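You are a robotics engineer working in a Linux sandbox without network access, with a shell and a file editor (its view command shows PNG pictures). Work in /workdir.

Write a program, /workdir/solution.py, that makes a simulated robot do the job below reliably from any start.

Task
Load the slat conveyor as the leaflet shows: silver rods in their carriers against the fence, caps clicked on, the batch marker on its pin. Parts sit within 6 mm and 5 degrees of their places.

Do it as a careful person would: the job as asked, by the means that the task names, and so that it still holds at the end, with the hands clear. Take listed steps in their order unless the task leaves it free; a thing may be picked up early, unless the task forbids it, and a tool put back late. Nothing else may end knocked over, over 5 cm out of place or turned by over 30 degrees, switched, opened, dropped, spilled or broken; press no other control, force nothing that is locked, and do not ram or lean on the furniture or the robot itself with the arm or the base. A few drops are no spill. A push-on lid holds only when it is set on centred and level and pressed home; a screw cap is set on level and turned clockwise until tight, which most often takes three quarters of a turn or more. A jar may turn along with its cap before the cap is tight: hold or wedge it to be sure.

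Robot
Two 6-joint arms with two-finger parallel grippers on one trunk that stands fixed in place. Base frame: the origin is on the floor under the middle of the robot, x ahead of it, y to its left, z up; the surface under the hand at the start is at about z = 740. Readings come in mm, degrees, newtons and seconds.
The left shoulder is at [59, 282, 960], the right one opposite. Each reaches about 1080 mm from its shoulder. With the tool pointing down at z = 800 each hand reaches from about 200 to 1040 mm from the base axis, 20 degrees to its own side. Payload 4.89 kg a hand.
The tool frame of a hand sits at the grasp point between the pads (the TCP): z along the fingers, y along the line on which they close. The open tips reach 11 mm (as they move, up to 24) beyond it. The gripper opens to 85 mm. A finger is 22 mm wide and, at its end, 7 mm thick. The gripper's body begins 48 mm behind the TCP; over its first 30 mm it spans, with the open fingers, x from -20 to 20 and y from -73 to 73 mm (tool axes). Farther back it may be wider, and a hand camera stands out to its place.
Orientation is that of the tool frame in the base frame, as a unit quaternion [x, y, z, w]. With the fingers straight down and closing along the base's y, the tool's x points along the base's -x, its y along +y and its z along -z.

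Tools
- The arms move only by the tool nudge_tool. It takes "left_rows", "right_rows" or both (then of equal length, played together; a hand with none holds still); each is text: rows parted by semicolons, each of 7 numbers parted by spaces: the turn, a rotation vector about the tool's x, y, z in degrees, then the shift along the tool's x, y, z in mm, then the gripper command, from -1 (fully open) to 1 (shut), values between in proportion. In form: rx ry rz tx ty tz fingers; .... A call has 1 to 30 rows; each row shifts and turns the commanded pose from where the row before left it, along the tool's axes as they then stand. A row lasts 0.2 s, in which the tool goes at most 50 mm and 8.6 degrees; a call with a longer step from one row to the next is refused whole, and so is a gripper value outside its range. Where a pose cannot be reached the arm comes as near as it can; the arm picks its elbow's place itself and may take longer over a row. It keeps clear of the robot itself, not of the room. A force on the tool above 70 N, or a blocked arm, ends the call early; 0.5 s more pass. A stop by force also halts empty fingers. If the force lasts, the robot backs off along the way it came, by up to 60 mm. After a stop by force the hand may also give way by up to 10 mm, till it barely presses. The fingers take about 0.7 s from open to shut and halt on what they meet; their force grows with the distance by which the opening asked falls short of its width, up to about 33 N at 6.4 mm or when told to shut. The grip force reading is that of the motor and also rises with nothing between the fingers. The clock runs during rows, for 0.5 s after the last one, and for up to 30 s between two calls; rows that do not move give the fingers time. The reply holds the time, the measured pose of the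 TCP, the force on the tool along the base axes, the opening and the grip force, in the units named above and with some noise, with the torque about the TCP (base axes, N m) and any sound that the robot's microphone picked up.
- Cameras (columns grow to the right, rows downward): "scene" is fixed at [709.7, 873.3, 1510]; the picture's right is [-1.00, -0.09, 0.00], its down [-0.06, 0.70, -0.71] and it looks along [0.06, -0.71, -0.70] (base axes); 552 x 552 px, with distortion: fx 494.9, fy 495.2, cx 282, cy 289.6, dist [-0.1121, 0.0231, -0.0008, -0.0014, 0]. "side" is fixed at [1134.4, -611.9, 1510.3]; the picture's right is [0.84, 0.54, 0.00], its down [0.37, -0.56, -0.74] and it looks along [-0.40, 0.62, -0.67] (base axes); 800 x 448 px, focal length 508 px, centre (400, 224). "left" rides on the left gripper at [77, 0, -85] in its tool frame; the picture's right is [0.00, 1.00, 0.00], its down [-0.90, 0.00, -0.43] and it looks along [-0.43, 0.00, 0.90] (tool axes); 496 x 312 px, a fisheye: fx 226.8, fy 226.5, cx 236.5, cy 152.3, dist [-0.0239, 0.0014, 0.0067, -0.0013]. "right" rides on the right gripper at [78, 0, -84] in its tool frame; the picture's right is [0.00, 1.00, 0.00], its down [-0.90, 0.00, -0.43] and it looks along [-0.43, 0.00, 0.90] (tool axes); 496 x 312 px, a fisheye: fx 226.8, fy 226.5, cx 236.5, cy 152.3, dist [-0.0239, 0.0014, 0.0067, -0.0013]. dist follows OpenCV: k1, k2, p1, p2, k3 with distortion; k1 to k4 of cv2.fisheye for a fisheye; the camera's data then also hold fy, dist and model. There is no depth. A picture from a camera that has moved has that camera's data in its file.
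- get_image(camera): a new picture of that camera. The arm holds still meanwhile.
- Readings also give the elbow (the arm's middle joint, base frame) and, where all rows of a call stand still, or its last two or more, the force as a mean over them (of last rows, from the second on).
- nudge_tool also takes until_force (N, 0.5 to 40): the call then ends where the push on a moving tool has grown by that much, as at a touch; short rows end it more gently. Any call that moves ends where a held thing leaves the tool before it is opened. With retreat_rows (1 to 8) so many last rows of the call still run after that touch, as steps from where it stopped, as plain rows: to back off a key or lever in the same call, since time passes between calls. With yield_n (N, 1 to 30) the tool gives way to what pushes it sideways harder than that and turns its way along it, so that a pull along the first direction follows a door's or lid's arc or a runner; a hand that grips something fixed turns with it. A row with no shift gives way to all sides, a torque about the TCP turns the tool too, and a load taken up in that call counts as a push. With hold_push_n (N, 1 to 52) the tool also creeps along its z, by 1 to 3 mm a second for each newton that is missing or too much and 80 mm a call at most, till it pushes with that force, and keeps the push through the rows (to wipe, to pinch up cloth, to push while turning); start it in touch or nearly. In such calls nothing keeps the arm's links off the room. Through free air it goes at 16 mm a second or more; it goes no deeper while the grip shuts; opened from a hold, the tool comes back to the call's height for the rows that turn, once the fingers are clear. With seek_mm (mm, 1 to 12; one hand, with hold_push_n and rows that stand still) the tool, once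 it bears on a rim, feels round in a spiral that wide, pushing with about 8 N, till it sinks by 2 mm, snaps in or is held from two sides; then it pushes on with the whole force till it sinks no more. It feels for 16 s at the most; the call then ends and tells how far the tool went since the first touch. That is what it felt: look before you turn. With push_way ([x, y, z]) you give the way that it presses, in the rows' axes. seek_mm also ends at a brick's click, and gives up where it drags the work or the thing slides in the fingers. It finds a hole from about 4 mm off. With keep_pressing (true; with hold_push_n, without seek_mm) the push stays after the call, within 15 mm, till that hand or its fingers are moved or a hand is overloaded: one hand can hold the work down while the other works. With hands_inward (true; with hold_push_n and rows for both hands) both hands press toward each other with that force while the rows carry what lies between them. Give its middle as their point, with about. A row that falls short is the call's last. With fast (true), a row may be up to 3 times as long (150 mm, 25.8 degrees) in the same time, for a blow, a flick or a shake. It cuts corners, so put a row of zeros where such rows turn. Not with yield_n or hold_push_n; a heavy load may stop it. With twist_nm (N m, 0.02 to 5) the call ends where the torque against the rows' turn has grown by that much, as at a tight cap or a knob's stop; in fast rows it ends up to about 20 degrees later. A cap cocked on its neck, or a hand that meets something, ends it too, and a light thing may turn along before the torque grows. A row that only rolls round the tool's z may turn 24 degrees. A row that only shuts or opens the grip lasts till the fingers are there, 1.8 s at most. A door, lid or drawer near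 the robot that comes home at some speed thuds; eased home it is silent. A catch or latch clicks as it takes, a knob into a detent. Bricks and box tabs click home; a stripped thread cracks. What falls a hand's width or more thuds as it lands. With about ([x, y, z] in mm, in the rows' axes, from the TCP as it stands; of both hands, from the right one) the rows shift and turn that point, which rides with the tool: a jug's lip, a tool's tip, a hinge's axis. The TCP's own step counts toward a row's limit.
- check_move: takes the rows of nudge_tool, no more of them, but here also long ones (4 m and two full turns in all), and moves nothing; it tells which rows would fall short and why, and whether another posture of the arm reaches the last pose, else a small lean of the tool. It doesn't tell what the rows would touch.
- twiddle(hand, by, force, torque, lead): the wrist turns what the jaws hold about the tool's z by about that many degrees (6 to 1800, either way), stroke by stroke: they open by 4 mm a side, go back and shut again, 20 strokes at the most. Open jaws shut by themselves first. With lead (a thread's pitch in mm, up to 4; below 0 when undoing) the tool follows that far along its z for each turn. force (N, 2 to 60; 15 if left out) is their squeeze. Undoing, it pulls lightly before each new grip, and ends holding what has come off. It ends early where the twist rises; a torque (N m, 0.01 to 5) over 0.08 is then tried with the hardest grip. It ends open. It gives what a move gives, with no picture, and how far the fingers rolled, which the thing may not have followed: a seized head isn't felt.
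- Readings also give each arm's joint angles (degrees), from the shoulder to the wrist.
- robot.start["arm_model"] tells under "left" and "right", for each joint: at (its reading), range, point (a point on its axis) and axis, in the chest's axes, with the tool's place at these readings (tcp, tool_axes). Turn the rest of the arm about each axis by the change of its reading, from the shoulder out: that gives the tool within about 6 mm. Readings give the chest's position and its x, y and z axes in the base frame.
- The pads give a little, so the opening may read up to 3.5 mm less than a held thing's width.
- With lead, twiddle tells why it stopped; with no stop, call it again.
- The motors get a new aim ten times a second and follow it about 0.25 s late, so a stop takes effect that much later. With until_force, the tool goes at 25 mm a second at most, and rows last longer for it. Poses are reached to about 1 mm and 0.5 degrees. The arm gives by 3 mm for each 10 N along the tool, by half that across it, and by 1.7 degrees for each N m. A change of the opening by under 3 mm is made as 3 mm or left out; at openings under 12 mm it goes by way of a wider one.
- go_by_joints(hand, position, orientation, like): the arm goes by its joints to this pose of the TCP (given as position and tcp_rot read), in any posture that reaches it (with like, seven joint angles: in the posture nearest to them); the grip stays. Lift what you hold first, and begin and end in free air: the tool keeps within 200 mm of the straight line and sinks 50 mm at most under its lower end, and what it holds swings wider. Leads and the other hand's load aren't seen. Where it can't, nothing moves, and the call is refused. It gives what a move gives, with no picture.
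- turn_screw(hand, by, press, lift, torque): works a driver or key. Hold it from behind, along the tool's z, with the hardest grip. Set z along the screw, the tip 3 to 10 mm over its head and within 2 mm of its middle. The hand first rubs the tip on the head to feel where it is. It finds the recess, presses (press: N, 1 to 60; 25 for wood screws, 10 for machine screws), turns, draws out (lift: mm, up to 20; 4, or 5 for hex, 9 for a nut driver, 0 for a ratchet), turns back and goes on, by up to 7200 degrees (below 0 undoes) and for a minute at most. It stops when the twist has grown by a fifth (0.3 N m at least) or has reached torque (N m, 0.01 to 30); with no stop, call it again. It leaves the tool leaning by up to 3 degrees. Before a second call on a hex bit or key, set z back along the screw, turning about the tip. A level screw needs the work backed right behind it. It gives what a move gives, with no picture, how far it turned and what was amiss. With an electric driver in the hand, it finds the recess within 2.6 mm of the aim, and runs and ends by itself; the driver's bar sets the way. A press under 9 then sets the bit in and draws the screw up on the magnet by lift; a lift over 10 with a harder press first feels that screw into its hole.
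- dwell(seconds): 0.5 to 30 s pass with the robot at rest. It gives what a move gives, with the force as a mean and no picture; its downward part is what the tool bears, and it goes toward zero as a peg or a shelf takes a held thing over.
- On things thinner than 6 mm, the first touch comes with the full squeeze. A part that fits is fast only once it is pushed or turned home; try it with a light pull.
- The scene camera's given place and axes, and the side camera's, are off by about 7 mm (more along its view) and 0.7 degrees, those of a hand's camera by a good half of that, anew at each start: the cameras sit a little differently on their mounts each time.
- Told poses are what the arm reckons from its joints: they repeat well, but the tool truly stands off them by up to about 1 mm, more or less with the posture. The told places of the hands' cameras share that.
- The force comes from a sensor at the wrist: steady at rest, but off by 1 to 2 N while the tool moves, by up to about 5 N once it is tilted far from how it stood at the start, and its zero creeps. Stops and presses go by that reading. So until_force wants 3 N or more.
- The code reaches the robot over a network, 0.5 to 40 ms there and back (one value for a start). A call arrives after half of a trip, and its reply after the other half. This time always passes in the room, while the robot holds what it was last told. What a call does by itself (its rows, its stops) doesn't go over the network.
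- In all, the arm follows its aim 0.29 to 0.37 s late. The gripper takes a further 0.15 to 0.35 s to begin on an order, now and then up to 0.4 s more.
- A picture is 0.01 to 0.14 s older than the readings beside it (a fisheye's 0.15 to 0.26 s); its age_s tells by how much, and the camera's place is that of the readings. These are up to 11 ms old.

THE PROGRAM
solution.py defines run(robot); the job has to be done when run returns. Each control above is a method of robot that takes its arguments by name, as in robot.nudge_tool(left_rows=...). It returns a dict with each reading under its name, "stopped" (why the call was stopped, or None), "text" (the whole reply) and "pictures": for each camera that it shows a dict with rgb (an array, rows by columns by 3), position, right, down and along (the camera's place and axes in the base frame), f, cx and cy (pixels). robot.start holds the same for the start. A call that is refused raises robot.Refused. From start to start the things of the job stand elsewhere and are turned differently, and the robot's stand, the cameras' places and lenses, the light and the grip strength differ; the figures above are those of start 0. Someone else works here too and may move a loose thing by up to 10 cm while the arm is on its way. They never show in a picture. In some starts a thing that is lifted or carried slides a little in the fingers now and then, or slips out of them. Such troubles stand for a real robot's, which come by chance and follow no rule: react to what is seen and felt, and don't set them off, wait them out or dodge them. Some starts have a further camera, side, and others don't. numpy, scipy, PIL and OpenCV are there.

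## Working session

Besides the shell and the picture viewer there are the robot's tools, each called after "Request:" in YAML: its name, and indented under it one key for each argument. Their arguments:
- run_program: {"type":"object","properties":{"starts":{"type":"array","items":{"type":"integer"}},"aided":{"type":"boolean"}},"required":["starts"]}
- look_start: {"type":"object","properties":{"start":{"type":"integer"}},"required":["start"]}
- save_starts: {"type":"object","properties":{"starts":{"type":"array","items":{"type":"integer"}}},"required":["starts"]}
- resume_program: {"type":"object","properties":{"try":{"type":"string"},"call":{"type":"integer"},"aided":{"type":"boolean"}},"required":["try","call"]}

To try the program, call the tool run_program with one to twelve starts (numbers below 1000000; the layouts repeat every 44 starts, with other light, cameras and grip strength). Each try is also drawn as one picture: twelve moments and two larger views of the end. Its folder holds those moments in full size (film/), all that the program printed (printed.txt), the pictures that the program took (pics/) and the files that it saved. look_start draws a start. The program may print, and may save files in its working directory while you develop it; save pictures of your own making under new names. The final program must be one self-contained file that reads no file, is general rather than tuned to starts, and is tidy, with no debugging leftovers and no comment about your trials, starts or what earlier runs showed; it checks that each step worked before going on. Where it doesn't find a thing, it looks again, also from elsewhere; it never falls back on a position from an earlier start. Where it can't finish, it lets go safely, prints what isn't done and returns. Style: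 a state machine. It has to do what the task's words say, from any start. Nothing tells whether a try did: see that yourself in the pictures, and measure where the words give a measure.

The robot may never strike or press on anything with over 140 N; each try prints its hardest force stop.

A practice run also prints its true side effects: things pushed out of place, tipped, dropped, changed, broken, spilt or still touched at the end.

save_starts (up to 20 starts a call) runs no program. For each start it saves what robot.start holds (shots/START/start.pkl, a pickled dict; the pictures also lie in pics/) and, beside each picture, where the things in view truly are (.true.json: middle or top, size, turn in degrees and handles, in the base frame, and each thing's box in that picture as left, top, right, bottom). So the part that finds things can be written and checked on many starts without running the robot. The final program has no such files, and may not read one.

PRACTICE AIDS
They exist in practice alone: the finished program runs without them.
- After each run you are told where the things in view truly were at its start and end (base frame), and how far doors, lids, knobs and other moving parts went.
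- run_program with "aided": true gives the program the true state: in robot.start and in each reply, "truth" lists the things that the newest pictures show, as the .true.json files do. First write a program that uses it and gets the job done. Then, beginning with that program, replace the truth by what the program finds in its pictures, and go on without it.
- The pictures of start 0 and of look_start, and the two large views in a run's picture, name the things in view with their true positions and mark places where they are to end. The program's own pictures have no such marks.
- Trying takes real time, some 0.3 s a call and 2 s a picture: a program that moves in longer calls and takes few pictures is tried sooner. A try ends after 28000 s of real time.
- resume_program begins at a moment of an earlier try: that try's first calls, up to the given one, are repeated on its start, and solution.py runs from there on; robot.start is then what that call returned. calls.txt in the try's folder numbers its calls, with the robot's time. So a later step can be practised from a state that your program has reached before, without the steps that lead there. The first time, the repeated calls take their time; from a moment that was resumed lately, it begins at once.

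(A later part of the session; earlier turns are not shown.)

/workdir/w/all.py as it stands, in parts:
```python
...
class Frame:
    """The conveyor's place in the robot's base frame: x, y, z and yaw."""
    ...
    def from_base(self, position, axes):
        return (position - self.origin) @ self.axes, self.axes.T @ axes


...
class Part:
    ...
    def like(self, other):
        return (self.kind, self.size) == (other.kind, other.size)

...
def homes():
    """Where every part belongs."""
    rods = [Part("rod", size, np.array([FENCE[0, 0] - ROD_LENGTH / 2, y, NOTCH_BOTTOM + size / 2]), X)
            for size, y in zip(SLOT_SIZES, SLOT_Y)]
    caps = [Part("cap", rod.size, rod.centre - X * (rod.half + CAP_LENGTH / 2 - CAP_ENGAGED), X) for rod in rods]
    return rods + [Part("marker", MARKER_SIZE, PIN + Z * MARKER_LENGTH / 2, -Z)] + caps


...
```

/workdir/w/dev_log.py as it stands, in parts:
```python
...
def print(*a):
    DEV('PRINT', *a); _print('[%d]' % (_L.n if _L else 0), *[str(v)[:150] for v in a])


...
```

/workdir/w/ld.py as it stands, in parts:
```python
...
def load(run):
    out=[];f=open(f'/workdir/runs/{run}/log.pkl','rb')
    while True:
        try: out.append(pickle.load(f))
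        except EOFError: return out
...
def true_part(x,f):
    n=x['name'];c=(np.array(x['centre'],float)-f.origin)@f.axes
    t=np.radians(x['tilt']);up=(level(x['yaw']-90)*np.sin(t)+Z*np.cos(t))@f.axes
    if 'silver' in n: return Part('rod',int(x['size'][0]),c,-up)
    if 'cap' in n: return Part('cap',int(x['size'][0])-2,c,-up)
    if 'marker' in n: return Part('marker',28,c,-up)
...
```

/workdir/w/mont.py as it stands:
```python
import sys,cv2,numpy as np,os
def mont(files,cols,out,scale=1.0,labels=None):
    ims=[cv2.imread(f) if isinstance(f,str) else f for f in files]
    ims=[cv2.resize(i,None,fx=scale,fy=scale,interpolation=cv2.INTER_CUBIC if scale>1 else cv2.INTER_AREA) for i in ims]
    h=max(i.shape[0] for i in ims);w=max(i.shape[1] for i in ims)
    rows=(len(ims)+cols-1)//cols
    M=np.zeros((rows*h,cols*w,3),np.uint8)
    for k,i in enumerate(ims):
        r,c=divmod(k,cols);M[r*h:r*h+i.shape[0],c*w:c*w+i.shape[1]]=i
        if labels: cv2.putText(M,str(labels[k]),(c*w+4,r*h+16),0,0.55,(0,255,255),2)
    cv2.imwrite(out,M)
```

```bash
cd /workdir/w; cat dev_log.py ld.py ed.py pv.py; ls ../runs; ls ../runs/010_start1; grep -n -E "PRINT|STOP|heard" ../runs/010_start1/dev.txt | head -80
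```

```text
# ================= development wrapper (not part of the final file)
import pickle as _pickle, time as _time, traceback as _tb
np.set_printoptions(precision=1, suppress=True, linewidth=250)
_L = None
_print = print


def _fmt(x):
    if isinstance(x, Part): return '%s@%s^%s' % (x.name, x.centre, np.round(x.axis, 2).tolist())
    if isinstance(x, Fit): return 'fit(%s q%.2f n%d)' % (_fmt(x.part), x.quality, x.count)
    if isinstance(x, Drop): return 'drop(%s y%.0f %s)' % (_fmt(x.goal), x.yaw, x.final)
    if isinstance(x, float): return '%.2f' % x
    if isinstance(x, list): return '[' + ', '.join(map(_fmt, x)) + ']'
    return str(x)


def _plain(x):
    if isinstance(x, Part): return ('part', x.kind, x.size, x.centre.copy(), x.axis.copy(), x.evidence)
    if isinstance(x, Fit): return ('fit', _plain(x.part), x.quality, x.count)
    if isinstance(x, Drop): return ('drop', _plain(x.goal), x.yaw, x.final)
    if isinstance(x, list): return [_plain(v) for v in x]
    return x


def DEV(name, *a):
    if _L:
        _L._t.write('%d t%.0f %s %s\n' % (_L.n, _L.t, name, ' '.join(map(_fmt, a)))); _L._t.flush()
        _pickle.dump(('note', name, [_plain(v) for v in a]), _L._f)


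def print(*a):
    DEV('PRINT', *a); _print('[%d]' % (_L.n if _L else 0), *[str(v)[:150] for v in a])


class _Logged:
    def __init__(s, robot):
        s._r = robot; s.start = robot.start; s.Refused = robot.Refused
        s._f = open('log.pkl', 'wb'); s._t = open('dev.txt', 'w'); s.n = 0; s.t = 0
        _pickle.dump(('start', {}, dict(robot.start)), s._f)

    def __getattr__(s, name):
        def call(**kw):
            r = getattr(s._r, name)(**kw); s.n += 1; s.t = r.get('time', s.t)
            _pickle.dump((name, kw, dict(r)), s._f); s._f.flush()
            if r.get('stopped') and 'as much as was asked' not in r['stopped']: DEV('STOP', r['stopped'])
            if r.get('heard'): DEV('heard', r['heard'])
            return r
        return call


def run(robot):
    global _L
    _L = _Logged(robot)
    job = Job(_L)
    try:
        job.run()
    except Exception:
        DEV('CRASH', _tb.format_exc()); _print(_tb.format_exc()[-700:])
    DEV('end', [a.mount for a in job.arms], job.frame.place)
    _L._f.flush()
import pickle,numpy as np,sys,glob,time,cv2,os
np.set_printoptions(precision=2,suppress=True,linewidth=200)
import types
S=types.ModuleType('S');sys.modules['S']=S
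exec(compile(''.join(open(f).read() for f in sorted(glob.glob('/workdir/w/src/s*.py'))),'/workdir/w/all.py','exec'),S.__dict__)
open('/workdir/w/all.py','w').write(''.join(open(f).read() for f in sorted(glob.glob('/workdir/w/src/s*.py'))))
S.DEV=lambda *a:None
from S import *
from mont import mont
def load(run):
    out=[];f=open(f'/workdir/runs/{run}/log.pkl','rb')
    while True:
        try: out.append(pickle.load(f))
        except EOFError: return out
def shots_of(L):
    out=[];last=L[0][2]
    for n,kw,r in L:
        if n=='get_image' and kw['camera'] in('left','right'):
            h=kw['camera'];out.append((h,Camera(r['pictures'][h]),np.array(last[h+'_position']),Rotation.from_quat(last[h+'_tcp_rot']).as_matrix(),last[h+'_width'],r.get('truth')))
        elif n!='note' and 'left_position' in r: last=r
    return out
def big(c,k=2): return cv2.resize(c.rgb[:,:,::-1],None,fx=k,fy=k,interpolation=cv2.INTER_CUBIC)
def dots(im,uv,col,k=2,r=1):
    for p in np.reshape(uv,(-1,2)): cv2.circle(im,tuple(int(v) for v in np.round((p+.5)*k-.5)),r,col,-1)
STARTS=[0,1,2,4,6,7,9,10,12,14,15,16]
def true_part(x,f):
    n=x['name'];c=(np.array(x['centre'],float)-f.origin)@f.axes
    t=np.radians(x['tilt']);up=(level(x['yaw']-90)*np.sin(t)+Z*np.cos(t))@f.axes
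    if 'silver' in n: return Part('rod',int(x['size'][0]),c,-up)
    if 'cap' in n: return Part('cap',int(x['size'][0])-2,c,-up)
    if 'marker' in n: return Part('marker',28,c,-up)
def survey(i):
    L=load(f'008_start{i}');place,m,ps,lf=pickle.load(open('/workdir/w/cal.pkl','rb'))[i];f=Frame(place)
    cams=[];T={}
    for (h,c,p,R,w,tr),(cp,ca) in zip(shots_of(L),ps):
        c=c.placed(cp,ca);hide_hand(c,*f.from_base(p,R),w,3);cams.append(c)
        for x in tr: T[x['name'],tuple(x['centre'])]=x
    return f,cams,[p for p in (true_part(x,f) for x in T.values()) if p],lf
def sub(f,a,b):
    s=open(f).read(); assert s.count(a)>=1,(f,a); open(f,'w').write(s.replace(a,b))
def cut(f,a,b,new=''):
    s=open(f).read(); i=s.index(a); j=s.index(b,i) if b else len(s); open(f,'w').write(s[:i]+new+s[j:])
f1,f2,f3,f4,f5,f6,f7=['/workdir/w/src/'+n for n in('s1_basics.py','s2_arm.py','s3_solids.py','s4_conveyor.py','s5_parts.py','s6_planning.py','s7_job.py')]
# usage: pv.py run cols scale call...  -> m1.png
from ld import *
L=[x for x in load(sys.argv[1]) if x[0]!='note'];ims=[];lab=[]
for n in map(int,sys.argv[4:]):
    while L[n][0]!='get_image': n-=1
    ims.append(list(L[n][2]['pictures'].values())[0]['rgb'][:,:,::-1].copy());lab.append(n)
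mont(ims,int(sys.argv[2]),'/workdir/w/m1.png',float(sys.argv[3]),lab)
002_start1
003_start0
004_start0
005_start0
006_start0
007_start0
008_start0
008_start1
008_start10
008_start12
008_start14
008_start15
008_start16
008_start2
008_start4
008_start6
008_start7
008_start9
009_start0
010_start1
010_start2
010_start3
010_start4
010_start5
010_start6
010_start7
010_start9
calls.txt
dev.txt
film
film.png
log.pkl
pics
printed.txt
solution.py
18:54 t107 PRINT release: the 25 mm rod is not seen in its place
36:106 t205 PRINT release: the 20 mm rod is not seen in its place
45:135 t266 PRINT inspect: a move ended early (the arm fell short)
64:184 t362 PRINT release: the 32 mm rod is not seen in its place
75:216 t429 PRINT inspect: the 20 mm rod is no longer where it was
78:231 t454 PRINT survey: a move ended early (the arm fell short)
89:263 t520 PRINT inspect: the 20 mm rod is no longer where it was
92:280 t549 PRINT survey: a move ended early (the arm fell short)
103:311 t608 PRINT inspect: the 20 mm rod is no longer where it was
106:322 t625 PRINT survey: a move ended early (the arm fell short)
117:354 t691 PRINT inspect: the 20 mm rod is no longer where it was
120:379 t732 PRINT survey: a move ended early (the arm fell short)
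131:410 t794 PRINT inspect: the 20 mm rod is no longer where it was
142:442 t860 PRINT inspect: the 20 mm rod is no longer where it was
145:449 t870 PRINT survey: a move ended early (the arm fell short)
155:478 t932 PRINT inspect: a move ended early (the arm fell short)
166:509 t992 PRINT inspect: the 20 mm rod is no longer where it was
177:541 t1056 PRINT inspect: the 20 mm rod is no longer where it was
180:556 t1081 PRINT survey: a move ended early (the arm fell short)
191:588 t1147 PRINT inspect: the 20 mm rod is no longer where it was
194:605 t1176 PRINT survey: a move ended early (the arm fell short)
205:636 t1233 PRINT inspect: the 20 mm rod is no longer where it was
208:647 t1250 PRINT survey: a move ended early (the arm fell short)
219:679 t1316 PRINT inspect: the 20 mm rod is no longer where it was
230:711 t1382 PRINT inspect: the 20 mm rod is no longer where it was
233:728 t1412 PRINT survey: a move ended early (the arm fell short)
244:759 t1470 PRINT inspect: the 20 mm rod is no longer where it was
247:762 t1474 PRINT survey: a move ended early (the arm fell short)
258:794 t1539 PRINT inspect: the 20 mm rod is no longer where it was
261:817 t1578 PRINT survey: a move ended early (the arm fell short)
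263:818 t1582 PRINT Not done: the 20 mm rod 232 mm along from the pin is not home.
264:818 t1582 PRINT Not done: the 25 mm rod 290 mm along from the pin is not home.
265:818 t1582 PRINT Not done: the 32 mm rod 348 mm along from the pin is not home.
266:818 t1582 PRINT Not done: the 20 mm rod 406 mm along from the pin is not home.
267:818 t1582 PRINT Not done: the marker 0 mm along from the pin is not home.
268:818 t1582 PRINT Not done: the blue cap 58 mm along from the pin is not home.
269:818 t1582 PRINT Not done: the red cap 116 mm along from the pin is not home.
270:818 t1582 PRINT Not done: the yellow cap 174 mm along from the pin is not home.
271:818 t1582 PRINT Not done: the red cap 232 mm along from the pin is not home.
272:818 t1582 PRINT Not done: the blue cap 290 mm along from the pin is not home.
273:818 t1582 PRINT Not done: the yellow cap 348 mm along from the pin is not home.
274:818 t1582 PRINT Not done: the red cap 406 mm along from the pin is not home.
```

```bash
cd /workdir/w; sed -n 1,80p ../runs/010_start1/dev.txt | cut -c1-260; python3 pv.py 010_start1 2 1.6 54 106 184 216
```

```text
0 t0 state LOCATE
0 t0 state SURVEY
28 t48 calibrated [958.  -50.8 739.3   0.1] 0.87
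28 t48 stock [958.  -50.8 739.3   0.1] [135.6 104.8   3. ] [20 mm rod@[-203.2 -265.4   10. ]^[-0.98, 0.21, 0.0], 20 mm rod@[-171.1  245.9   10. ]^[1.0, -0.09, 0.0], 25 mm rod@[-126.9  368.3   12.5]^[0.98, 0.19, 0.0], 25 mm rod@[-172.2 -363.7   12.5]^[0.99, 0.1
28 t48 state CHOOSE
28 t48 state INSPECT
28 t48 plan 0 left 25 mm rod@[-126.9  368.3   12.5]^[0.98, 0.19, 0.0] [-110.3  371.6   31.2   11.1   15. ] 49.00 drop(25 mm rod@[-31.7 145.  103.8]^[1.0, 0.0, 0.0] y0 True)
32 t73 inspect 25 mm rod@[-126.9  368.3   12.5]^[0.98, 0.19, 0.0] fit(25 mm rod@[-125.9  369.    12.5]^[0.98, 0.19, 0.0] q0.93 n128)
32 t73 state GRASP
37 t82 width 25 mm rod 24.80 [-0.  -0.4 -0.5]
38 t84 state CARRY
40 t87 hold 25 mm rod@[-40.7 144.5 158.8]^[1.0, 0.0, 0.0]
40 t87 state SEAT_ROD
46 t96 rod height -0.20
48 t99 rod fence -0.74 [-0.4  0.5 -1.4]
49 t100 state RELEASE
54 t107 home 25 mm rod [0. 0. 0.] 0.00 0
54 t107 PRINT release: the 25 mm rod is not seen in its place
54 t107 state RECOVER
55 t108 state SURVEY
82 t151 home 25 mm rod [-1.8 -0.8  1.8] 0.63 79
82 t151 stock [958.  -50.8 739.3   0.1] [135.6 104.8   3. ] [20 mm rod@[-203.3 -265.2   10. ]^[-0.98, 0.21, 0.0], 20 mm rod@[-171.1  245.8   10. ]^[1.0, -0.09, 0.0], 20 mm rod@[-138.2  452.3   10. ]^[0.99, -0.11, 0.0], 25 mm rod@[-172.2 -363.4   12.5]^[0.99, 0
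82 t151 state CHOOSE
82 t151 state INSPECT
82 t151 plan 1 left 20 mm rod@[-138.2  452.3   10. ]^[0.99, -0.11, 0.0] [-183.   457.4   28.9   -6.5   15. ] 44.00 drop(20 mm rod@[-31.7  87.  101.3]^[1.0, 0.0, 0.0] y0 True)
86 t172 inspect 20 mm rod@[-138.2  452.3   10. ]^[0.99, -0.11, 0.0] fit(20 mm rod@[-136.6  451.8   10. ]^[0.99, -0.12, 0.0] q0.92 n128)
86 t172 state GRASP
91 t181 width 20 mm rod 20.10 [-0.1 -0.3 -0.2]
92 t184 state CARRY
94 t188 hold 20 mm rod@[-41.2  86.2 156.9]^[1.0, -0.0, 0.0]
94 t188 state SEAT_ROD
98 t195 rod height -0.40
100 t197 rod fence -1.23 [-0.6  0.9 -0.9]
101 t198 state RELEASE
106 t205 home 20 mm rod [0. 0. 0.] 0.00 0
106 t205 PRINT release: the 20 mm rod is not seen in its place
106 t205 state RECOVER
107 t206 state SURVEY
134 t250 home 20 mm rod [-2.1 -0.2 -0.1] 0.80 25
134 t250 home 25 mm rod [-1.7 -1.1  1.9] 0.68 80
134 t250 stock [958.  -50.8 739.3   0.1] [135.6 104.8   3. ] [20 mm rod@[-203.1 -265.3   10. ]^[-0.98, 0.21, 0.0], 20 mm rod@[-171.6  246.    10. ]^[1.0, -0.09, 0.0], 25 mm rod@[-172.4 -363.7   12.5]^[0.99, 0.16, 0.0], 32 mm rod@[-151.1 -449.6   16. ]^[-1.0, 0
134 t250 state CHOOSE
134 t250 state INSPECT
134 t250 plan 2 left 32 mm rod@[-212.4  297.    16. ]^[-1.0, 0.01, 0.0] [-152.5  296.4   34.2   -0.6  -15. ] 56.00 drop(32 mm rod@[-31.7  29.  107.3]^[1.0, 0.0, 0.0] y-180 True)
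135 t266 PRINT inspect: a move ended early (the arm fell short)
135 t266 state RECOVER
136 t267 state SURVEY
163 t311 home 20 mm rod [-2.  -0.1 -0.2] 0.96 24
163 t311 home 25 mm rod [-1.9 -1.   2. ] 0.78 126
163 t311 stock [958.  -50.8 739.3   0.1] [135.6 104.8   3. ] [20 mm rod@[-203.1 -265.3   10. ]^[-0.98, 0.21, 0.0], 20 mm rod@[-171.3  245.9   10. ]^[1.0, -0.09, 0.0], 25 mm rod@[-172.5 -363.6   12.5]^[0.99, 0.16, 0.0], 32 mm rod@[-151.1 -449.8   16. ]^[-1.0, 0
163 t311 state CHOOSE
163 t311 state INSPECT
163 t311 plan 2 left 32 mm rod@[-212.3  297.1   16. ]^[-1.0, 0.01, 0.0] [-152.5  296.8   34.2   -0.3  -15. ] 56.00 drop(32 mm rod@[-31.7  29.  107.3]^[1.0, 0.0, 0.0] y-180 True)
166 t326 inspect 32 mm rod@[-212.3  297.1   16. ]^[-1.0, 0.01, 0.0] fit(32 mm rod@[-211.5  296.1   16. ]^[-1.0, 0.02, 0.0] q0.69 n75)
166 t326 state GRASP
171 t334 width 32 mm rod 32.00 [ 0.5 -0.2  0.3]
172 t336 state CARRY
174 t343 hold 32 mm rod@[-40.8  29.3 162.9]^[1.0, -0.0, 0.0]
174 t343 state SEAT_ROD
176 t347 rod height -1.10
178 t350 rod fence 0.95 [-0.9  0.1 -0.9]
179 t351 state RELEASE
184 t362 home 32 mm rod [0. 0. 0.] 0.00 0
184 t362 PRINT release: the 32 mm rod is not seen in its place
184 t362 state RECOVER
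185 t363 state SURVEY
212 t408 home 32 mm rod [-1.8 -0.6 -0.2] 0.84 25
212 t408 home 20 mm rod [-1.7 -0.2 -0.2] 0.75 24
212 t408 home 25 mm rod [-1.6 -0.6  1.7] 0.74 125
212 t408 stock [958.  -50.8 739.3   0.1] [135.6 104.8   3. ] [20 mm rod@[-203.1 -265.4   10. ]^[-0.98, 0.21, 0.0], 20 mm rod@[-171.2  245.4   10. ]^[1.0, -0.09, 0.0], 25 mm rod@[-172.5 -363.7   12.5]^[0.99, 0.16, 0.0], 32 mm rod@[-151.1 -449.8   16. ]^[-1.0, 0
212 t408 state CHOOSE
212 t408 state INSPECT
212 t408 plan 3 left 20 mm rod@[-171.2  245.4   10. ]^[1.0, -0.09, 0.0] [-221.3  249.7   29.2   -4.9   28. ] 44.00 drop(20 mm rod@[-31.7 -29.  101.3]^[1.0, 0.0, 0.0] y0 True)
216 t429 inspect 20 mm rod@[-171.2  245.4   10. ]^[1.0, -0.09, 0.0] fit(20 mm rod@[-171.2  245.4   10. ]^[1.0, -0.09, 0.0] q0.00 n0)
216 t429 PRINT inspect: the 20 mm rod is no longer where it was
216 t429 state RECOVER
217 t430 state SURVEY
231 t454 PRINT survey: a move ended early (the arm fell short)
231 t454 state RECOVER
232 t455 state SURVEY
```

View /workdir/w/m1.png

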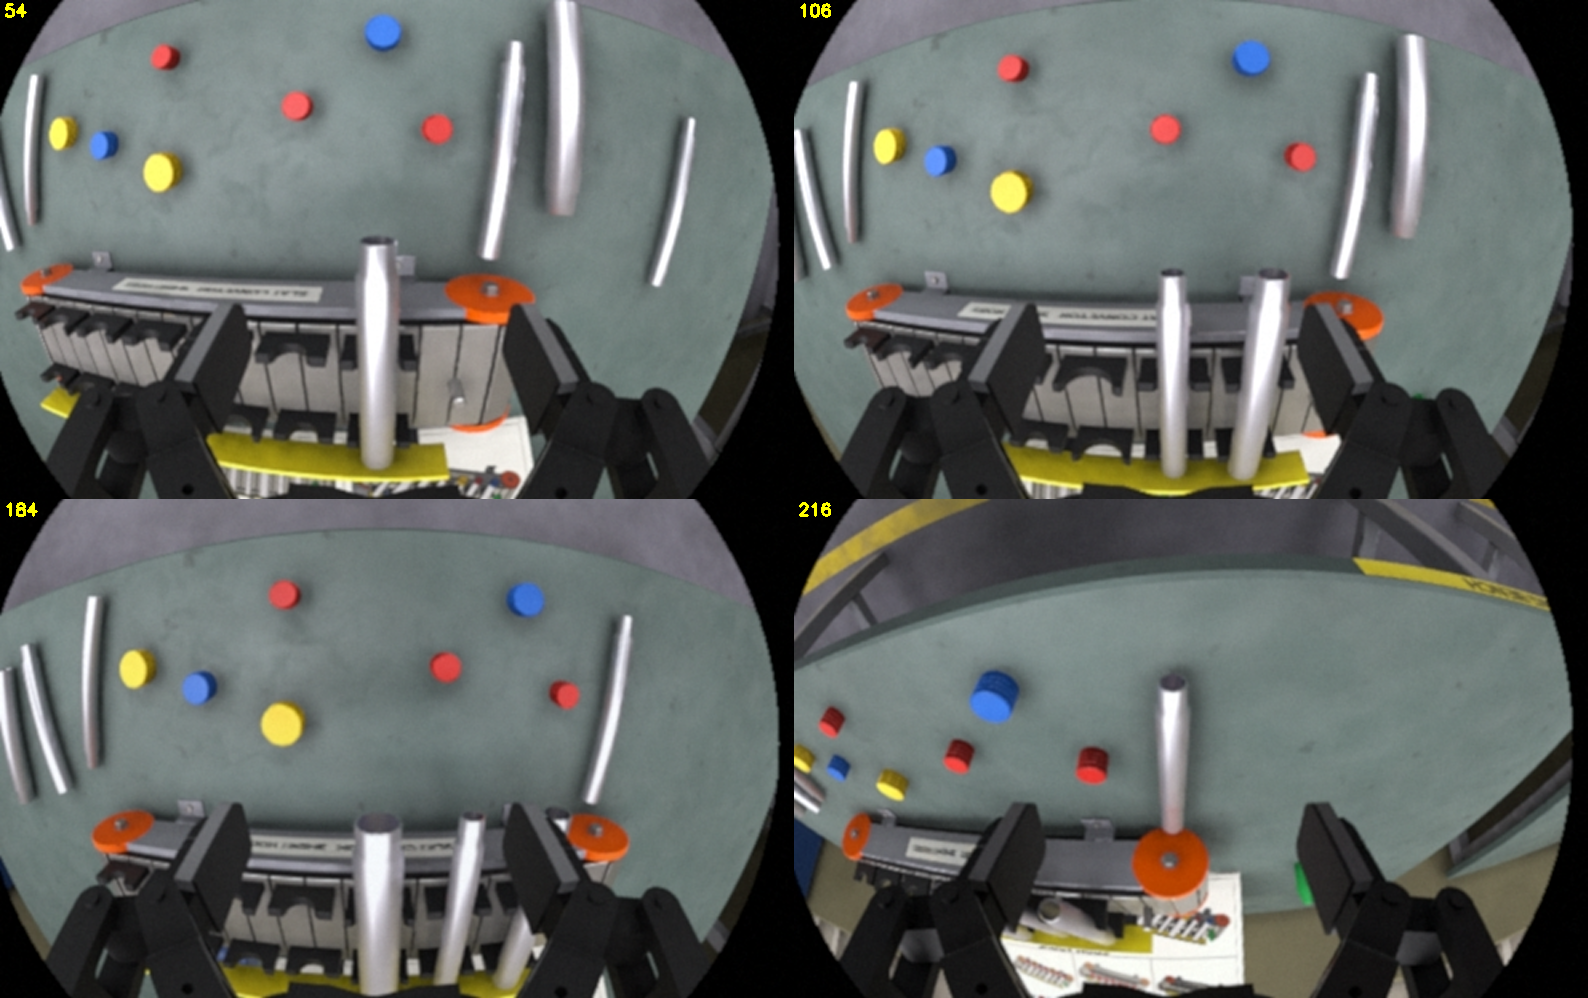

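```bash
cd /workdir/w; cat > a1.py <<'E'
from ld import *
L=[x for x in load('010_start1') if x[0]!='note']
for n in (133,134,135,136,229,230,231,232,278,279,280):
    nm,kw,r=L[n]
    if nm!='nudge_tool': print(n,nm,kw); continue
    k=[k for k in kw if 'rows' in k][0];h=k[:-5]
    rows=np.array([[float(v) for v in s.split()] for s in kw[k].split(';')])
    print(n,h,len(rows),'last',rows[-3:,:6].round(1).tolist(),'t',r['time'],r[h+'_position'],r[h+'_joint angles'],r['stopped'])
print(L[135][2]['text'][:1200])
E
python3 a1.py
```

```text
133 right 12 last [[-4.7, -5.5, -3.7, 9.2, -0.1, -5.4], [0.0, 0.0, 0.0, 0.0, 0.0, 0.0], [0.0, 0.0, 0.0, 0.0, 0.0, 0.0]] t 250.0 [799.5, -140.2, 896.4] [14.8, 44.3, 0.0, 98.1, 196.6, 102.3, 8.8] None
134 get_image {'camera': 'right'}
135 right 20 last [[0.0, 3.1, 0.0, 16.1, -19.9, -9.8], [0.0, 0.0, 0.0, 0.0, 0.0, 0.0], [0.0, 0.0, 0.0, 0.0, 0.0, 0.0]] t 266.0 [500.2, -497.8, 1056.1] [-27.5, -7.7, 0.0, 109.9, 102.3, 89.8, -27.6] None
136 right 1 last [[0.0, 0.0, 0.0, 0.0, 0.0, 0.0]] t 266.9 [500.3, -497.7, 1056.2] [-27.5, -7.7, 0.0, 109.9, 102.3, 89.9, -27.6] None
229 left 12 last [[4.7, -5.5, 3.7, 6.6, -0.4, -2.3], [0.0, 0.0, 0.0, 0.0, 0.0, 0.0], [0.0, 0.0, 0.0, 0.0, 0.0, 0.0]] t 448.8 [797.1, 39.3, 896.4] [23.7, 48.6, 0.0, 88.6, 190.3, 109.5, 14.1] None
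230 get_image {'camera': 'left'}
231 left 22 last [[0.0, 2.8, 0.0, 14.5, 23.1, -8.7], [0.0, 0.0, 0.0, 0.0, 0.0, 0.0], [0.0, 0.0, 0.0, 0.0, 0.0, 0.0]] t 454.0 [497.8, 500.2, 1055.3] [-28.0, -8.1, 0.0, 110.5, 102.7, 89.9, -27.9] None
232 left 1 last [[0.0, 0.0, 0.0, 0.0, 0.0, 0.0]] t 454.9 [497.8, 500.2, 1055.1] [-28.0, -8.1, 0.0, 110.5, 102.7, 89.9, -27.9] None
278 left 22 last [[0.0, 2.8, 0.0, 14.5, 23.1, -8.7], [0.0, 0.0, 0.0, 0.0, 0.0, 0.0], [0.0, 0.0, 0.0, 0.0, 0.0, 0.0]] t 545.3 [499.3, 500.8, 1057.6] [-27.9, -7.8, 0.0, 109.9, 102.2, 90.0, -27.7] None
279 right 1 last [[0.0, 0.0, 0.0, 0.0, 0.0, 0.0]] t 546.2 [499.4, -498.0, 1057.8] [-27.6, -7.7, 0.0, 109.6, 101.6, 89.9, -27.8] None
280 right 12 last [[0.0, 0.0, 0.0, -28.9, 4.9, 6.1], [0.0, 0.0, 0.0, 0.0, 0.0, 0.0], [0.0, 0.0, 0.0, 0.0, 0.0, 0.0]] t 549.3 [788.1, -448.4, 994.8] [-12.9, 33.2, 0.0, 68.3, 101.2, 89.8, -13.0] None
time: 266.0
left_position: [498.6, 500.4, 1058.0]
left_tcp_rot: [-0.001, 1.0, 0.0, 0.002]
left_force: [-1.0, 0.3, -1.0]
left_mean force: [-0.86, 0.44, -0.98]
left_ft_torque: [-0.05, -0.13, 0.0]
left_width: 85.1
left_gripper_force: 0.1
left_joint angles: [-27.9, -8.0, 0.0, 109.9, 102.1, 90.0, -27.8]
left_elbow: [11.0, 386.0, 1380.9]
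right_position: [500.2, -497.8, 1056.1]
right_tcp_rot: [-0.001, 1.0, 0.001, 0.001]
right_force: [0.6, -0.1, 0.4]
right_mean force: [-0.32, -0.53, 0.29]
right_ft_torque: [0.01, 0.11, -0.01]
right_width: 85.1
right_gripper_force: 0.1
right_joint angles: [-27.5, -7.7, 0.0, 109.9, 102.3, 89.8, -27.6]
right_elbow: [13.1, -387.2, 1381.0]
right joints allow a turn about the tool's z of: [200.0, -140.0]
chest position: [-0.0, 0.1, 959.8]
chest axes: [[1.0, 0.0, 0.0], [0.0, 1.0, 0.0], [0.0, 0.0, 1.0]]
```

```bash
cd /workdir/w; cat > a2.py <<'E'
# usage: a2.py run first last  -> per call: hand pose in conveyor frame, width, force, truth of things near the hand
from ld import *
A=load(sys.argv[1]);L=[x for x in A if x[0]!='note']
f=Frame([x for x in A if x[0]=='note' and x[1]=='calibrated'][-1][2][0])
key=sys.argv[4] if len(sys.argv)>4 else ''
for n in range(int(sys.argv[2]),int(sys.argv[3])+1):
    nm,kw,r=L[n]
    if nm=='get_image':
        print(n,'image',kw['camera'],['%s %s^%s'%(p.name,p.centre.round(1),p.axis.round(2)) for p in (true_part(x,f) for x in r.get('truth',[])) if p and key in p.name]);continue
    k=[k for k in kw if 'rows' in k][0];h=k[:-5]
    p,R=f.from_base(np.array(r[h+'_position']),Rotation.from_quat(r[h+'_tcp_rot']).as_matrix())
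    print(n,h,len(kw[k].split(';')),'t',r['time'],p.round(1),'z',R[:,2].round(2),'w',r[h+'_width'],'g',r[h+'_gripper_force'],'F',r[h+'_force'],r['stopped'],r.get('heard'),'truth' in r and len(r['truth']))
E
grep -n -B6 -A6 "closed to" ../runs/010_start2/dev.txt | cut -c1-230; python3 a2.py 010_start2 349 360 "red cap"
```

```text
168-347 t589 state CHOOSE
169-347 t589 state INSPECT
170-347 t589 plan 9 left red cap@[-240.8   74.6    9. ]^[0.0, 0.0, -1.0] [-232.6   74.6   29.1    0.   -22. ] 46.00 drop(red cap@[-115.2   87.   101.3]^[1.0, 0.0, 0.0] y0 True)
171-350 t594 inspect red cap@[-240.8   74.6    9. ]^[0.0, 0.0, -1.0] fit(red cap@[-239.6   74.5    9. ]^[0.0, 0.0, -1.0] q1.00 n46)
172-350 t594 state GRASP
173-355 t602 width red cap 0.00 [-0.5  0.1 -0.3]
174:355 t602 PRINT grasp: the fingers closed to 0 mm on the red cap
175-355 t602 state RECOVER
176-358 t606 state SURVEY
177-385 t649 home red cap [0. 0. 0.] 0.00 115
178-385 t649 home yellow cap [-24.3  -1.2  -0.7] 0.04 134
179-385 t649 home red cap [0. 0. 0.] 0.00 127
180-385 t649 home blue cap [-0.4 -0.   0.7] 0.91 126
349 left 14 t 593.5 [-232.7   74.2  115.7] z [-0.38  0.   -0.93] w 85.1 g 0.0 F [-0.6, 0.2, 0.4] None None 15
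350 image left ['red cap [-204.8  -93.6    9.1]^[-0. -0. -1.]', 'red cap [-241.8   74.4    9.1]^[-0. -0. -1.]', 'red cap [-203.8    8.4    9.1]^[-0. -0. -1.]']
351 left 1 t 595.0 [-232.7   74.3  115.6] z [-0.38  0.   -0.93] w 46.2 g 0.0 F [-0.7, 0.1, 0.7] None None 15
352 left 6 t 596.8 [-231.3   74.8   64.3] z [-0.38  0.   -0.93] w 46.2 g 0.2 F [-0.8, 0.1, 0.8] None None 15
353 left 2 t 597.7 [-231.5   74.9   63.3] z [-0.38  0.   -0.93] w 46.2 g 0.0 F [-0.8, 0.2, 0.8] None None 15
354 left 7 t 599.7 [-232.    74.6   28.8] z [-0.38  0.   -0.93] w 46.2 g 0.0 F [-0.7, -0.4, 0.9] None None 15
355 left 1 t 601.7 [-232.    74.6   28.8] z [-0.38  0.   -0.93] w 0.0 g 20.1 F [-0.8, 0.0, 0.9] None None 15
356 left 1 t 602.5 [-232.    74.6   28.8] z [-0.38  0.   -0.93] w 0.0 g 20.0 F [-0.6, 0.0, 0.8] None None 15
357 left 1 t 603.7 [-232.    74.6   28.8] z [-0.38  0.   -0.93] w 10.0 g 0.1 F [-0.9, -0.1, 1.0] None None 15
358 left 9 t 606.1 [-198.    74.3  112.3] z [-0.38  0.   -0.93] w 10.0 g 0.0 F [-0.9, 0.2, 0.2] None None 15
359 left 1 t 607.7 [-197.9   74.6  112.3] z [-0.38  0.   -0.93] w 85.1 g 0.1 F [-1.0, 0.5, 0.4] None None 15
360 left 14 t 611.0 [-170.2  399.6  259.7] z [-0. -0. -1.] w 85.1 g 0.0 F [-0.4, -0.1, 0.5] None None 15
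```

```bash
cd /workdir/w; cat > a3.py <<'E'
# usage: a3.py run...  -> every change in the true place of a part that is not in a hand, and in-hand changes
from ld import *
for run in sys.argv[1:]:
    A=load(run);L=[x for x in A if x[0]!='note']
    f=Frame([x for x in A if x[0]=='note' and x[1]=='calibrated'][-1][2][0])
    print('==',run)
    prev=None
    for n,(nm,kw,r) in enumerate(L):
        if 'truth' not in r: continue
        P=[p for p in (true_part(x,f) for x in r['truth']) if p]
        if prev is None: prev=[]
        for p in P:
            if not any(q.like(p) and np.linalg.norm(q.centre-p.centre)<2.5 and q.axis@p.axis>0.99 for q in prev):
                home=any(h.like(p) and np.linalg.norm(h.centre-p.centre)<4.5 and h.axis@p.axis>.99 for h in homes())
                if n>30 and not home and p.centre[2]<125 and not(p.kind=='cap' and abs(p.centre[2]-104)<6 and p.centre[0]<-125): print(n,nm,p.name,p.centre.round(1),p.axis.round(2))
                prev.append(p)
E
python3 a3.py 010_start2 010_start4 010_start5 010_start9 010_start3 010_start6 010_start7 010_start1
```

```text
== 010_start2
39 nudge_tool red cap [-122.8  119.4   98.1] [-0.02 -0.   -1.  ]
40 nudge_tool red cap [-240.8   75.4   54.1] [ 0.   -0.02 -1.  ]
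42 nudge_tool red cap [-240.8   75.4   24.1] [-0. -0. -1.]
47 nudge_tool red cap [-241.8   74.4    9.1] [-0. -0. -1.]
59 nudge_tool yellow cap [-116.8  -65.6   98.1] [-0. -0. -1.]
60 nudge_tool yellow cap [-264.8 -150.6   54.1] [-0. -0. -1.]
62 nudge_tool yellow cap [-265.8 -149.6   22.1] [ 0.   -0.02 -1.  ]
67 nudge_tool yellow cap [-266.8 -150.6    9.1] [ 0.   -0.02 -1.  ]
77 nudge_tool 25 mm rod [-141.8  371.4  101.1] [ 0.99  0.14 -0.  ]
85 nudge_tool 25 mm rod [-42.8 145.4 104.1] [ 1.  0. -0.]
102 nudge_tool 20 mm rod [-197.8  470.4   99.1] [ 1.    0.09 -0.  ]
107 nudge_tool 20 mm rod [-41.8  87.4 101.1] [ 1.  0. -0.]
126 nudge_tool 32 mm rod [-124.8  299.4  105.1] [-1.   -0.09 -0.  ]
135 nudge_tool 32 mm rod [-39.8  28.4 107.1] [ 1.  0. -0.]
151 nudge_tool 20 mm rod [-185.8  234.4   99.1] [ 1.   -0.05 -0.  ]
156 nudge_tool 20 mm rod [-42.8 -29.6 101.1] [ 1.  0. -0.]
176 nudge_tool 25 mm rod [-137.7 -327.6  102.1] [ 1.   -0.02 -0.  ]
184 nudge_tool 25 mm rod [-41.8 -86.6 104.1] [ 1.  0. -0.]
262 nudge_tool 32 mm rod [-139.7 -389.6  105.1] [-1.    0.07 -0.  ]
270 nudge_tool 32 mm rod [ -40.8 -144.6  107.1] [ 1.  0. -0.]
288 nudge_tool 20 mm rod [-154.7 -232.6   98.1] [-0.97 -0.26 -0.  ]
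296 nudge_tool 20 mm rod [ -41.7 -201.6  101.1] [ 1.  0. -0.]
314 nudge_tool marker [ 16.2 333.4 120.1] [-0. -0. -1.]
333 nudge_tool blue cap [-297.8  167.4   97.1] [-0. -0. -1.]
341 nudge_tool blue cap [-116.8  145.4  104.1] [-1.    0.02 -0.02]
352 nudge_tool red cap [-251.8   -5.6    9.1] [-0. -0. -1.]
406 nudge_tool red cap [-116.8   86.4  101.1] [0.93 0.36 0.07]
409 nudge_tool red cap [-117.8   86.4  101.1] [-1. -0. -0.]
446 nudge_tool red cap [-117.8  -29.6  101.1] [-1.    0.02 -0.03]
472 nudge_tool blue cap [-117.8  -86.6  103.1] [-0.99 -0.12 -0.03]
473 nudge_tool blue cap [-115.8  -86.6  103.1] [-1.    0.02 -0.  ]
494 nudge_tool yellow cap [-116.8 -145.6  107.1] [-0.64 -0.77 -0.02]
495 nudge_tool yellow cap [-115.8 -144.6  107.1] [-1.   -0.05 -0.  ]
496 nudge_tool yellow cap [-115.8 -145.6  107.1] [-0.95  0.31 -0.  ]
516 nudge_tool red cap [-121.7 -203.6  101.1] [ 1.    0.03 -0.05]
== 010_start4
38 nudge_tool blue cap [-115.1   16.3   98. ] [-0. -0. -1.]
39 nudge_tool blue cap [-191.2  -98.7   54. ] [ 0.01  0.02 -1.  ]
41 nudge_tool blue cap [-189.2  -99.7   25. ] [ 0.01  0.02 -1.  ]
46 nudge_tool blue cap [-189.2  -99.7    9. ] [-0. -0. -1.]
60 nudge_tool 25 mm rod [-187.8  355.3  101. ] [ 1.    0.05 -0.  ]
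68 nudge_tool 25 mm rod [-43.  145.2 104. ] [ 1. -0. -0.]
85 nudge_tool 20 mm rod [-170.8  442.3   98. ] [ 0.95 -0.31 -0.  ]
93 nudge_tool 20 mm rod [-41.1  87.2 101. ] [ 1. -0. -0.]
111 nudge_tool 32 mm rod [-204.9  298.3  105. ] [-1.   -0.05 -0.  ]
117 nudge_tool 32 mm rod [-42.1  29.2 107. ] [ 1. -0. -0.]
134 nudge_tool 20 mm rod [-182.9  250.3   99. ] [ 1. -0. -0.]
142 nudge_tool 20 mm rod [-41.1 -28.8 101. ] [ 1. -0. -0.]
160 nudge_tool 25 mm rod [-155.4 -336.7  101. ] [ 0.99  0.1  -0.  ]
168 nudge_tool 25 mm rod [-41.2 -85.8 104. ] [ 1.   -0.    0.02]
214 nudge_tool 32 mm rod [ -81.5 -440.8  105. ] [-0.81  0.59 -0.  ]
222 nudge_tool 32 mm rod [ -41.2 -144.8  107. ] [ 1. -0. -0.]
239 nudge_tool 20 mm rod [-135.3 -283.7   99. ] [-1.    0.04 -0.  ]
247 nudge_tool 20 mm rod [ -41.3 -202.8  101. ] [ 1. -0. -0.]
324 nudge_tool marker [  6.2 397.2 120. ] [-0. -0. -1.]
345 nudge_tool blue cap [-190.2  -99.7   97. ] [-0. -0. -1.]
351 nudge_tool blue cap [-116.   145.3  105. ] [-1.    0.    0.03]
374 nudge_tool red cap [-116.1   87.3  102. ] [-0.99 -0.12 -0.03]
375 nudge_tool red cap [-115.1   87.3  101. ] [-1.    0.02 -0.  ]
395 nudge_tool yellow cap [-117.1   29.3  107. ] [-1.   -0.03 -0.02]
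406 nudge_tool red cap [-173.1   13.3    9. ] [-0. -0. -1.]
458 nudge_tool red cap [-118.1  -29.7  101. ] [-1.    0.   -0.03]
459 nudge_tool red cap [-115.1  -30.7  101. ] [-1.   -0.02 -0.  ]
473 nudge_tool blue cap [-182.1   76.3   86. ] [-0. -0. -1.]
525 nudge_tool red cap [-116.3 -202.7  101. ] [-1.   -0.05 -0.03]
== 010_start5
38 nudge_tool yellow cap [-122.6  103.1   98.7] [-0. -0. -1.]
39 nudge_tool yellow cap [-265.5  150.5   54.7] [-0. -0. -1.]
41 nudge_tool yellow cap [-264.5  149.5   24.7] [-0.01 -0.02 -1.  ]
46 nudge_tool yellow cap [-264.5  150.5    9.7] [-0. -0. -1.]
57 nudge_tool 25 mm rod [-100.   378.1  102.7] [ 1.   -0.09 -0.  ]
65 nudge_tool 25 mm rod [-40.5 144.9 104.7] [ 1.    0.02 -0.  ]
82 nudge_tool 20 mm rod [-106.7  503.1   99.7] [ 0.98  0.21 -0.  ]
87 nudge_tool 20 mm rod [-40.7  86.9 101.7] [ 1. -0. -0.]
105 nudge_tool 32 mm rod [-198.2  294.3  105.7] [-1.    0.02 -0.  ]
114 nudge_tool 32 mm rod [-40.8  28.9 107.7] [ 1.    0.02 -0.  ]
131 nudge_tool 20 mm rod [-182.3  238.3   99.7] [ 1.    0.08 -0.  ]
136 nudge_tool 20 mm rod [-39.9 -28.1 101.7] [ 1. -0. -0.]
154 nudge_tool 25 mm rod [-123.7 -340.9  102.7] [ 0.96  0.27 -0.  ]
162 nudge_tool 25 mm rod [-41.1 -86.1 104.7] [ 1. -0. -0.]
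207 nudge_tool 32 mm rod [-162.9 -441.8  105.7] [-0.96  0.28 -0.  ]
215 nudge_tool 32 mm rod [ -41.2 -145.1  107.7] [ 1.   -0.    0.03]
233 nudge_tool 20 mm rod [-145.5 -284.8   99.7] [-1.   -0.05 -0.  ]
241 nudge_tool 20 mm rod [ -43.4 -203.1  101.7] [ 1. -0. -0.]
292 nudge_tool marker [ 29.9 333.8 118.7] [ 0.01  0.01 -1.  ]
308 nudge_tool blue cap [-220.7   93.4   97.7] [-0. -0. -1.]
327 nudge_tool red cap [-172.5  168.2   97.7] [-0.01 -0.02 -1.  ]
335 nudge_tool red cap [-116.7   87.1  101.7] [-1.    0.   -0.03]
359 nudge_tool yellow cap [-115.8   29.1  107.7] [-1.   -0.05 -0.02]
373 nudge_tool red cap [-204.9  -10.7   11.7] [ 0.  1. -0.]
463 nudge_tool blue cap [-116.1  -87.9  103.7] [-1.    0.   -0.02]
501 nudge_tool red cap [-211.3 -163.7   11.7] [-0.67 -0.74  0.02]
548 nudge_tool red cap [-116.3 -200.9   97.7] [-0.99 -0.14  0.05]
550 nudge_tool 20 mm rod [ -33.4 -202.1  106.7] [ 1.   -0.04  0.09]
551 nudge_tool red cap [-115.3 -200.9  101.7] [-1.    0.02 -0.  ]
== 010_start9
38 nudge_tool 25 mm rod [-201.9  376.2  101.5] [ 1.   -0.09 -0.  ]
46 nudge_tool 25 mm rod [-40.5 143.7 104.5] [ 1. -0. -0.]
62 nudge_tool 20 mm rod [-83.7 470.9  99.5] [ 0.89  0.45 -0.  ]
68 nudge_tool 20 mm rod [-41.7  86.7 101.5] [ 1.   -0.    0.02]
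116 nudge_tool 32 mm rod [ -88.1 -435.1  105.5] [-0.87 -0.5  -0.  ]
117 nudge_tool 32 mm rod [ -89.1 -449.1   62.5] [ 1. -0. -0.]
119 nudge_tool 32 mm rod [ -89.1 -449.1   30.5] [ 1. -0. -0.]
123 nudge_tool 32 mm rod [ -90.1 -449.1   16.5] [ 1. -0. -0.]
133 nudge_tool 32 mm rod [ -89.1 -449.1  105.5] [ 1. -0. -0.]
141 nudge_tool 32 mm rod [-41.8  28.7 107.5] [ 1.   -0.    0.02]
186 nudge_tool 20 mm rod [-176.3  236.1   99.5] [ 1. -0. -0.]
193 nudge_tool 20 mm rod [-42.  -29.3 101.5] [ 1.   -0.    0.09]
238 nudge_tool 25 mm rod [-142.8 -346.   101.5] [ 1.   -0.04 -0.  ]
246 nudge_tool 25 mm rod [-42.1 -88.3 104.5] [ 1.   -0.    0.02]
319 nudge_tool 32 mm rod [-157.1  293.   106.5] [-1.    0.04 -0.  ]
320 nudge_tool 32 mm rod [-265.1  325.3   61.5] [ 0.  1. -0.]
322 nudge_tool 32 mm rod [-265.1  325.3   30.5] [ 0.  1. -0.]
325 nudge_tool 32 mm rod [-265.1  324.3   16.5] [ 0.  1. -0.]
338 nudge_tool 32 mm rod [-266.1  325.3  105.5] [ 0.  1. -0.]
344 nudge_tool 32 mm rod [ -41.3 -145.3  107.5] [ 1.   -0.    0.05]
389 nudge_tool 20 mm rod [-192.6 -259.9   98.5] [-0.97  0.26 -0.  ]
395 nudge_tool 20 mm rod [ -41.5 -203.3  101.5] [ 1.   -0.    0.02]
469 nudge_tool marker [-39.9 376.7 119.5] [-0. -0. -1.]
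489 nudge_tool blue cap [-164.7   67.1   97.5] [-0. -0. -1.]
497 nudge_tool blue cap [-115.5  143.9  103.5] [-1.   -0.01 -0.02]
569 nudge_tool red cap [-116.   -30.1  102.5] [ 0.79 -0.62 -0.03]
603 nudge_tool red cap [-213.4 -199.8    9.5] [-0. -0. -1.]
== 010_start3
38 nudge_tool blue cap [-112.5   83.1   98.4] [-0. -0. -1.]
39 nudge_tool blue cap [-189.5   75.1   54.4] [-0. -0. -1.]
41 nudge_tool blue cap [-190.5   75.1   23.4] [-0.01 -0.01 -1.  ]
46 nudge_tool blue cap [-190.5   75.1    9.4] [-0.01 -0.01 -1.  ]
56 nudge_tool red cap [-96.5  15.1  97.4] [-0. -0. -1.]
57 nudge_tool red cap [-239.5    0.1   54.4] [-0. -0. -1.]
59 nudge_tool red cap [-240.5    0.1   23.4] [-0.01 -0.02 -1.  ]
62 nudge_tool red cap [-240.5    0.1    9.4] [-0.01 -0.02 -1.  ]
75 nudge_tool 25 mm rod [-185.5  374.1  102.4] [ 1.    0.05 -0.  ]
83 nudge_tool 25 mm rod [-41.5 145.1 104.4] [ 1. -0. -0.]
100 nudge_tool 20 mm rod [-129.5  494.1   99.4] [ 0.95 -0.31 -0.  ]
108 nudge_tool 20 mm rod [-40.5  87.1 101.4] [ 1. -0. -0.]
125 nudge_tool 32 mm rod [-168.5  315.1  106.4] [-1.   -0.03 -0.  ]
133 nudge_tool 32 mm rod [-41.5  29.1 107.4] [ 1. -0. -0.]
150 nudge_tool 20 mm rod [-206.5  253.1   99.4] [ 0.99 -0.12 -0.  ]
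155 nudge_tool 20 mm rod [-41.5 -28.9 101.4] [ 1. -0. -0.]
173 nudge_tool 25 mm rod [-115.5 -350.9  101.4] [ 0.99 -0.1  -0.  ]
181 nudge_tool 25 mm rod [-42.5 -86.9 104.4] [ 1. -0. -0.]
199 nudge_tool 32 mm rod [-139.5 -451.9  105.4] [-0.83 -0.56 -0.  ]
207 nudge_tool 32 mm rod [ -42.5 -145.9  107.4] [ 1. -0. -0.]
224 nudge_tool 20 mm rod [-194.5 -259.9   99.4] [-0.98  0.17 -0.  ]
232 nudge_tool 20 mm rod [ -42.5 -202.9  101.4] [ 1. -0. -0.]
252 nudge_tool marker [ 94.5 440.1 115.4] [-0. -0. -1.]
307 nudge_tool red cap [-116.5   86.1  101.4] [-1.    0.02 -0.02]
331 nudge_tool yellow cap [-117.5   29.1  107.4] [-1.    0.   -0.02]
345 nudge_tool red cap [-240.5    0.1   97.4] [-0. -0. -1.]
353 nudge_tool red cap [-117.5  -28.9  101.4] [-1.   -0.07 -0.03]
375 nudge_tool blue cap [-117.5  -86.9  104.4] [-1.   -0.02 -0.03]
== 010_start6
40 nudge_tool 25 mm rod [-185.3  383.2  102. ] [ 1.    0.05 -0.  ]
44 nudge_tool 25 mm rod [-42.3 144.2 103. ] [ 1.  0. -0.]
61 nudge_tool 20 mm rod [-168.3  476.2   99. ] [ 0.86 -0.52 -0.  ]
67 nudge_tool 20 mm rod [-40.3  86.2 101. ] [ 1.  0. -0.]
87 nudge_tool 32 mm rod [-154.3  319.2  105. ] [-1.   -0.07 -0.  ]
96 nudge_tool 32 mm rod [-40.3  29.2 107. ] [ 1.  0. -0.]
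113 nudge_tool 20 mm rod [-176.3  226.2   99. ] [ 0.93 -0.36 -0.  ]
121 nudge_tool 20 mm rod [-42.3 -29.8 101. ] [1.   0.   0.02]
169 nudge_tool 25 mm rod [ -96.3 -337.8  102. ] [ 0.99 -0.12 -0.  ]
177 nudge_tool 25 mm rod [-41.3 -87.8 104. ] [ 1.  0. -0.]
193 nudge_tool 32 mm rod [-104.3 -410.8  105. ] [-1.    0.09 -0.  ]
201 nudge_tool 32 mm rod [ -43.3 -145.8  107. ] [ 1.  0. -0.]
217 nudge_tool 20 mm rod [-203.3 -256.8  100. ] [-1.   -0.05 -0.  ]
218 nudge_tool 20 mm rod [-166.3 -399.8   54. ] [ 1.  0. -0.]
220 nudge_tool 20 mm rod [-166.3 -399.8   23. ] [ 1.  0. -0.]
225 nudge_tool 20 mm rod [-164.3 -399.8   10. ] [ 1.  0. -0.]
236 nudge_tool 20 mm rod [-165.3 -399.8   99. ] [ 1.   -0.02 -0.  ]
244 nudge_tool 20 mm rod [ -41.3 -202.8  101. ] [ 1.  0. -0.]
263 nudge_tool marker [129.7 315.2 120. ] [-0. -0. -1.]
284 nudge_tool blue cap [-172.3  148.2   97. ] [-0. -0. -1.]
292 nudge_tool blue cap [-117.3  144.2  104. ] [-1.   -0.   -0.03]
315 nudge_tool red cap [-116.3   86.2  101. ] [-1.   -0.02 -0.03]
338 nudge_tool yellow cap [-116.3   29.2  107. ] [-1.   -0.05  0.02]
353 nudge_tool red cap [-197.3   93.2   97. ] [-0. -0. -1.]
357 nudge_tool red cap [-117.3  -30.8  101. ] [-1.   -0.05 -0.03]
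382 nudge_tool blue cap [-115.3  -86.8  104. ] [-1.    0.02 -0.  ]
== 010_start7
38 nudge_tool 25 mm rod [-111.4  362.2  101.4] [ 1.    0.02 -0.  ]
46 nudge_tool 25 mm rod [-40.6 144.2 103.4] [ 1. -0. -0.]
63 nudge_tool 20 mm rod [-53.2 503.2  98.4] [ 0.85 -0.53 -0.  ]
71 nudge_tool 20 mm rod [-40.7  86.2 100.4] [ 1. -0. -0.]
88 nudge_tool 32 mm rod [-127.4  296.3  104.4] [-1.   -0.07 -0.  ]
94 nudge_tool 32 mm rod [-41.7  28.2 106.4] [ 1. -0. -0.]
140 nudge_tool 20 mm rod [-183.5  249.3   99.4] [ 1. -0. -0.]
145 nudge_tool 20 mm rod [-41.8 -29.8 100.4] [ 1. -0. -0.]
190 nudge_tool 25 mm rod [ -78.1 -328.8  100.4] [ 1. -0. -0.]
196 nudge_tool 25 mm rod [-41.8 -86.8 103.4] [ 1.   -0.    0.02]
213 nudge_tool 32 mm rod [-154.2 -410.7  104.4] [-1.    0.02 -0.  ]
221 nudge_tool 32 mm rod [ -41.9 -144.8  106.4] [ 1.   -0.    0.07]
238 nudge_tool 20 mm rod [-136.  -242.7   98.4] [-0.88  0.47 -0.  ]
243 nudge_tool 20 mm rod [ -43.  -202.8  100.4] [ 1. -0. -0.]
261 nudge_tool marker [ 64.6 372.1 119.4] [-0. -0. -1.]
308 nudge_tool red cap [-261.6  140.4   97.4] [-0. -0. -1.]
317 nudge_tool red cap [-116.7   86.3  100.4] [-1.    0.07  0.05]
332 nudge_tool yellow cap [-152.8  -20.7   97.4] [-0. -0. -1.]
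337 nudge_tool yellow cap [-116.7   27.3  107.4] [-1.    0.02 -0.02]
352 nudge_tool red cap [-282.7   66.4   97.4] [-0. -0. -1.]
360 nudge_tool red cap [-116.8  -30.7  100.4] [-1.    0.   -0.03]
378 nudge_tool blue cap [-237.9 -145.6   96.4] [-0. -0. -1.]
386 nudge_tool blue cap [-120.8  -87.7  103.4] [-1.    0.   -0.05]
387 nudge_tool blue cap [-115.8  -86.7  103.4] [-1.    0.   -0.02]
400 nudge_tool yellow cap [-236.1 -331.6   97.4] [-0. -0. -1.]
420 nudge_tool red cap [-242.8  -61.6   97.4] [-0. -0. -1.]
424 nudge_tool red cap [-117.  -203.7  101.4] [-1.   -0.09 -0.03]
== 010_start1
38 nudge_tool 25 mm rod [-126.5  369.   102.7] [ 0.98  0.19 -0.  ]
46 nudge_tool 25 mm rod [-41.8 145.8 104.7] [ 1. -0. -0.]
92 nudge_tool 20 mm rod [-138.4  452.    99.7] [ 0.99 -0.11 -0.  ]
98 nudge_tool 20 mm rod [-41.9  86.8 101.7] [ 1. -0. -0.]
172 nudge_tool 32 mm rod [-211.6  296.1  105.7] [-1.    0.02 -0.  ]
176 nudge_tool 32 mm rod [-40.   28.8 107.7] [ 1.   -0.    0.02]
```

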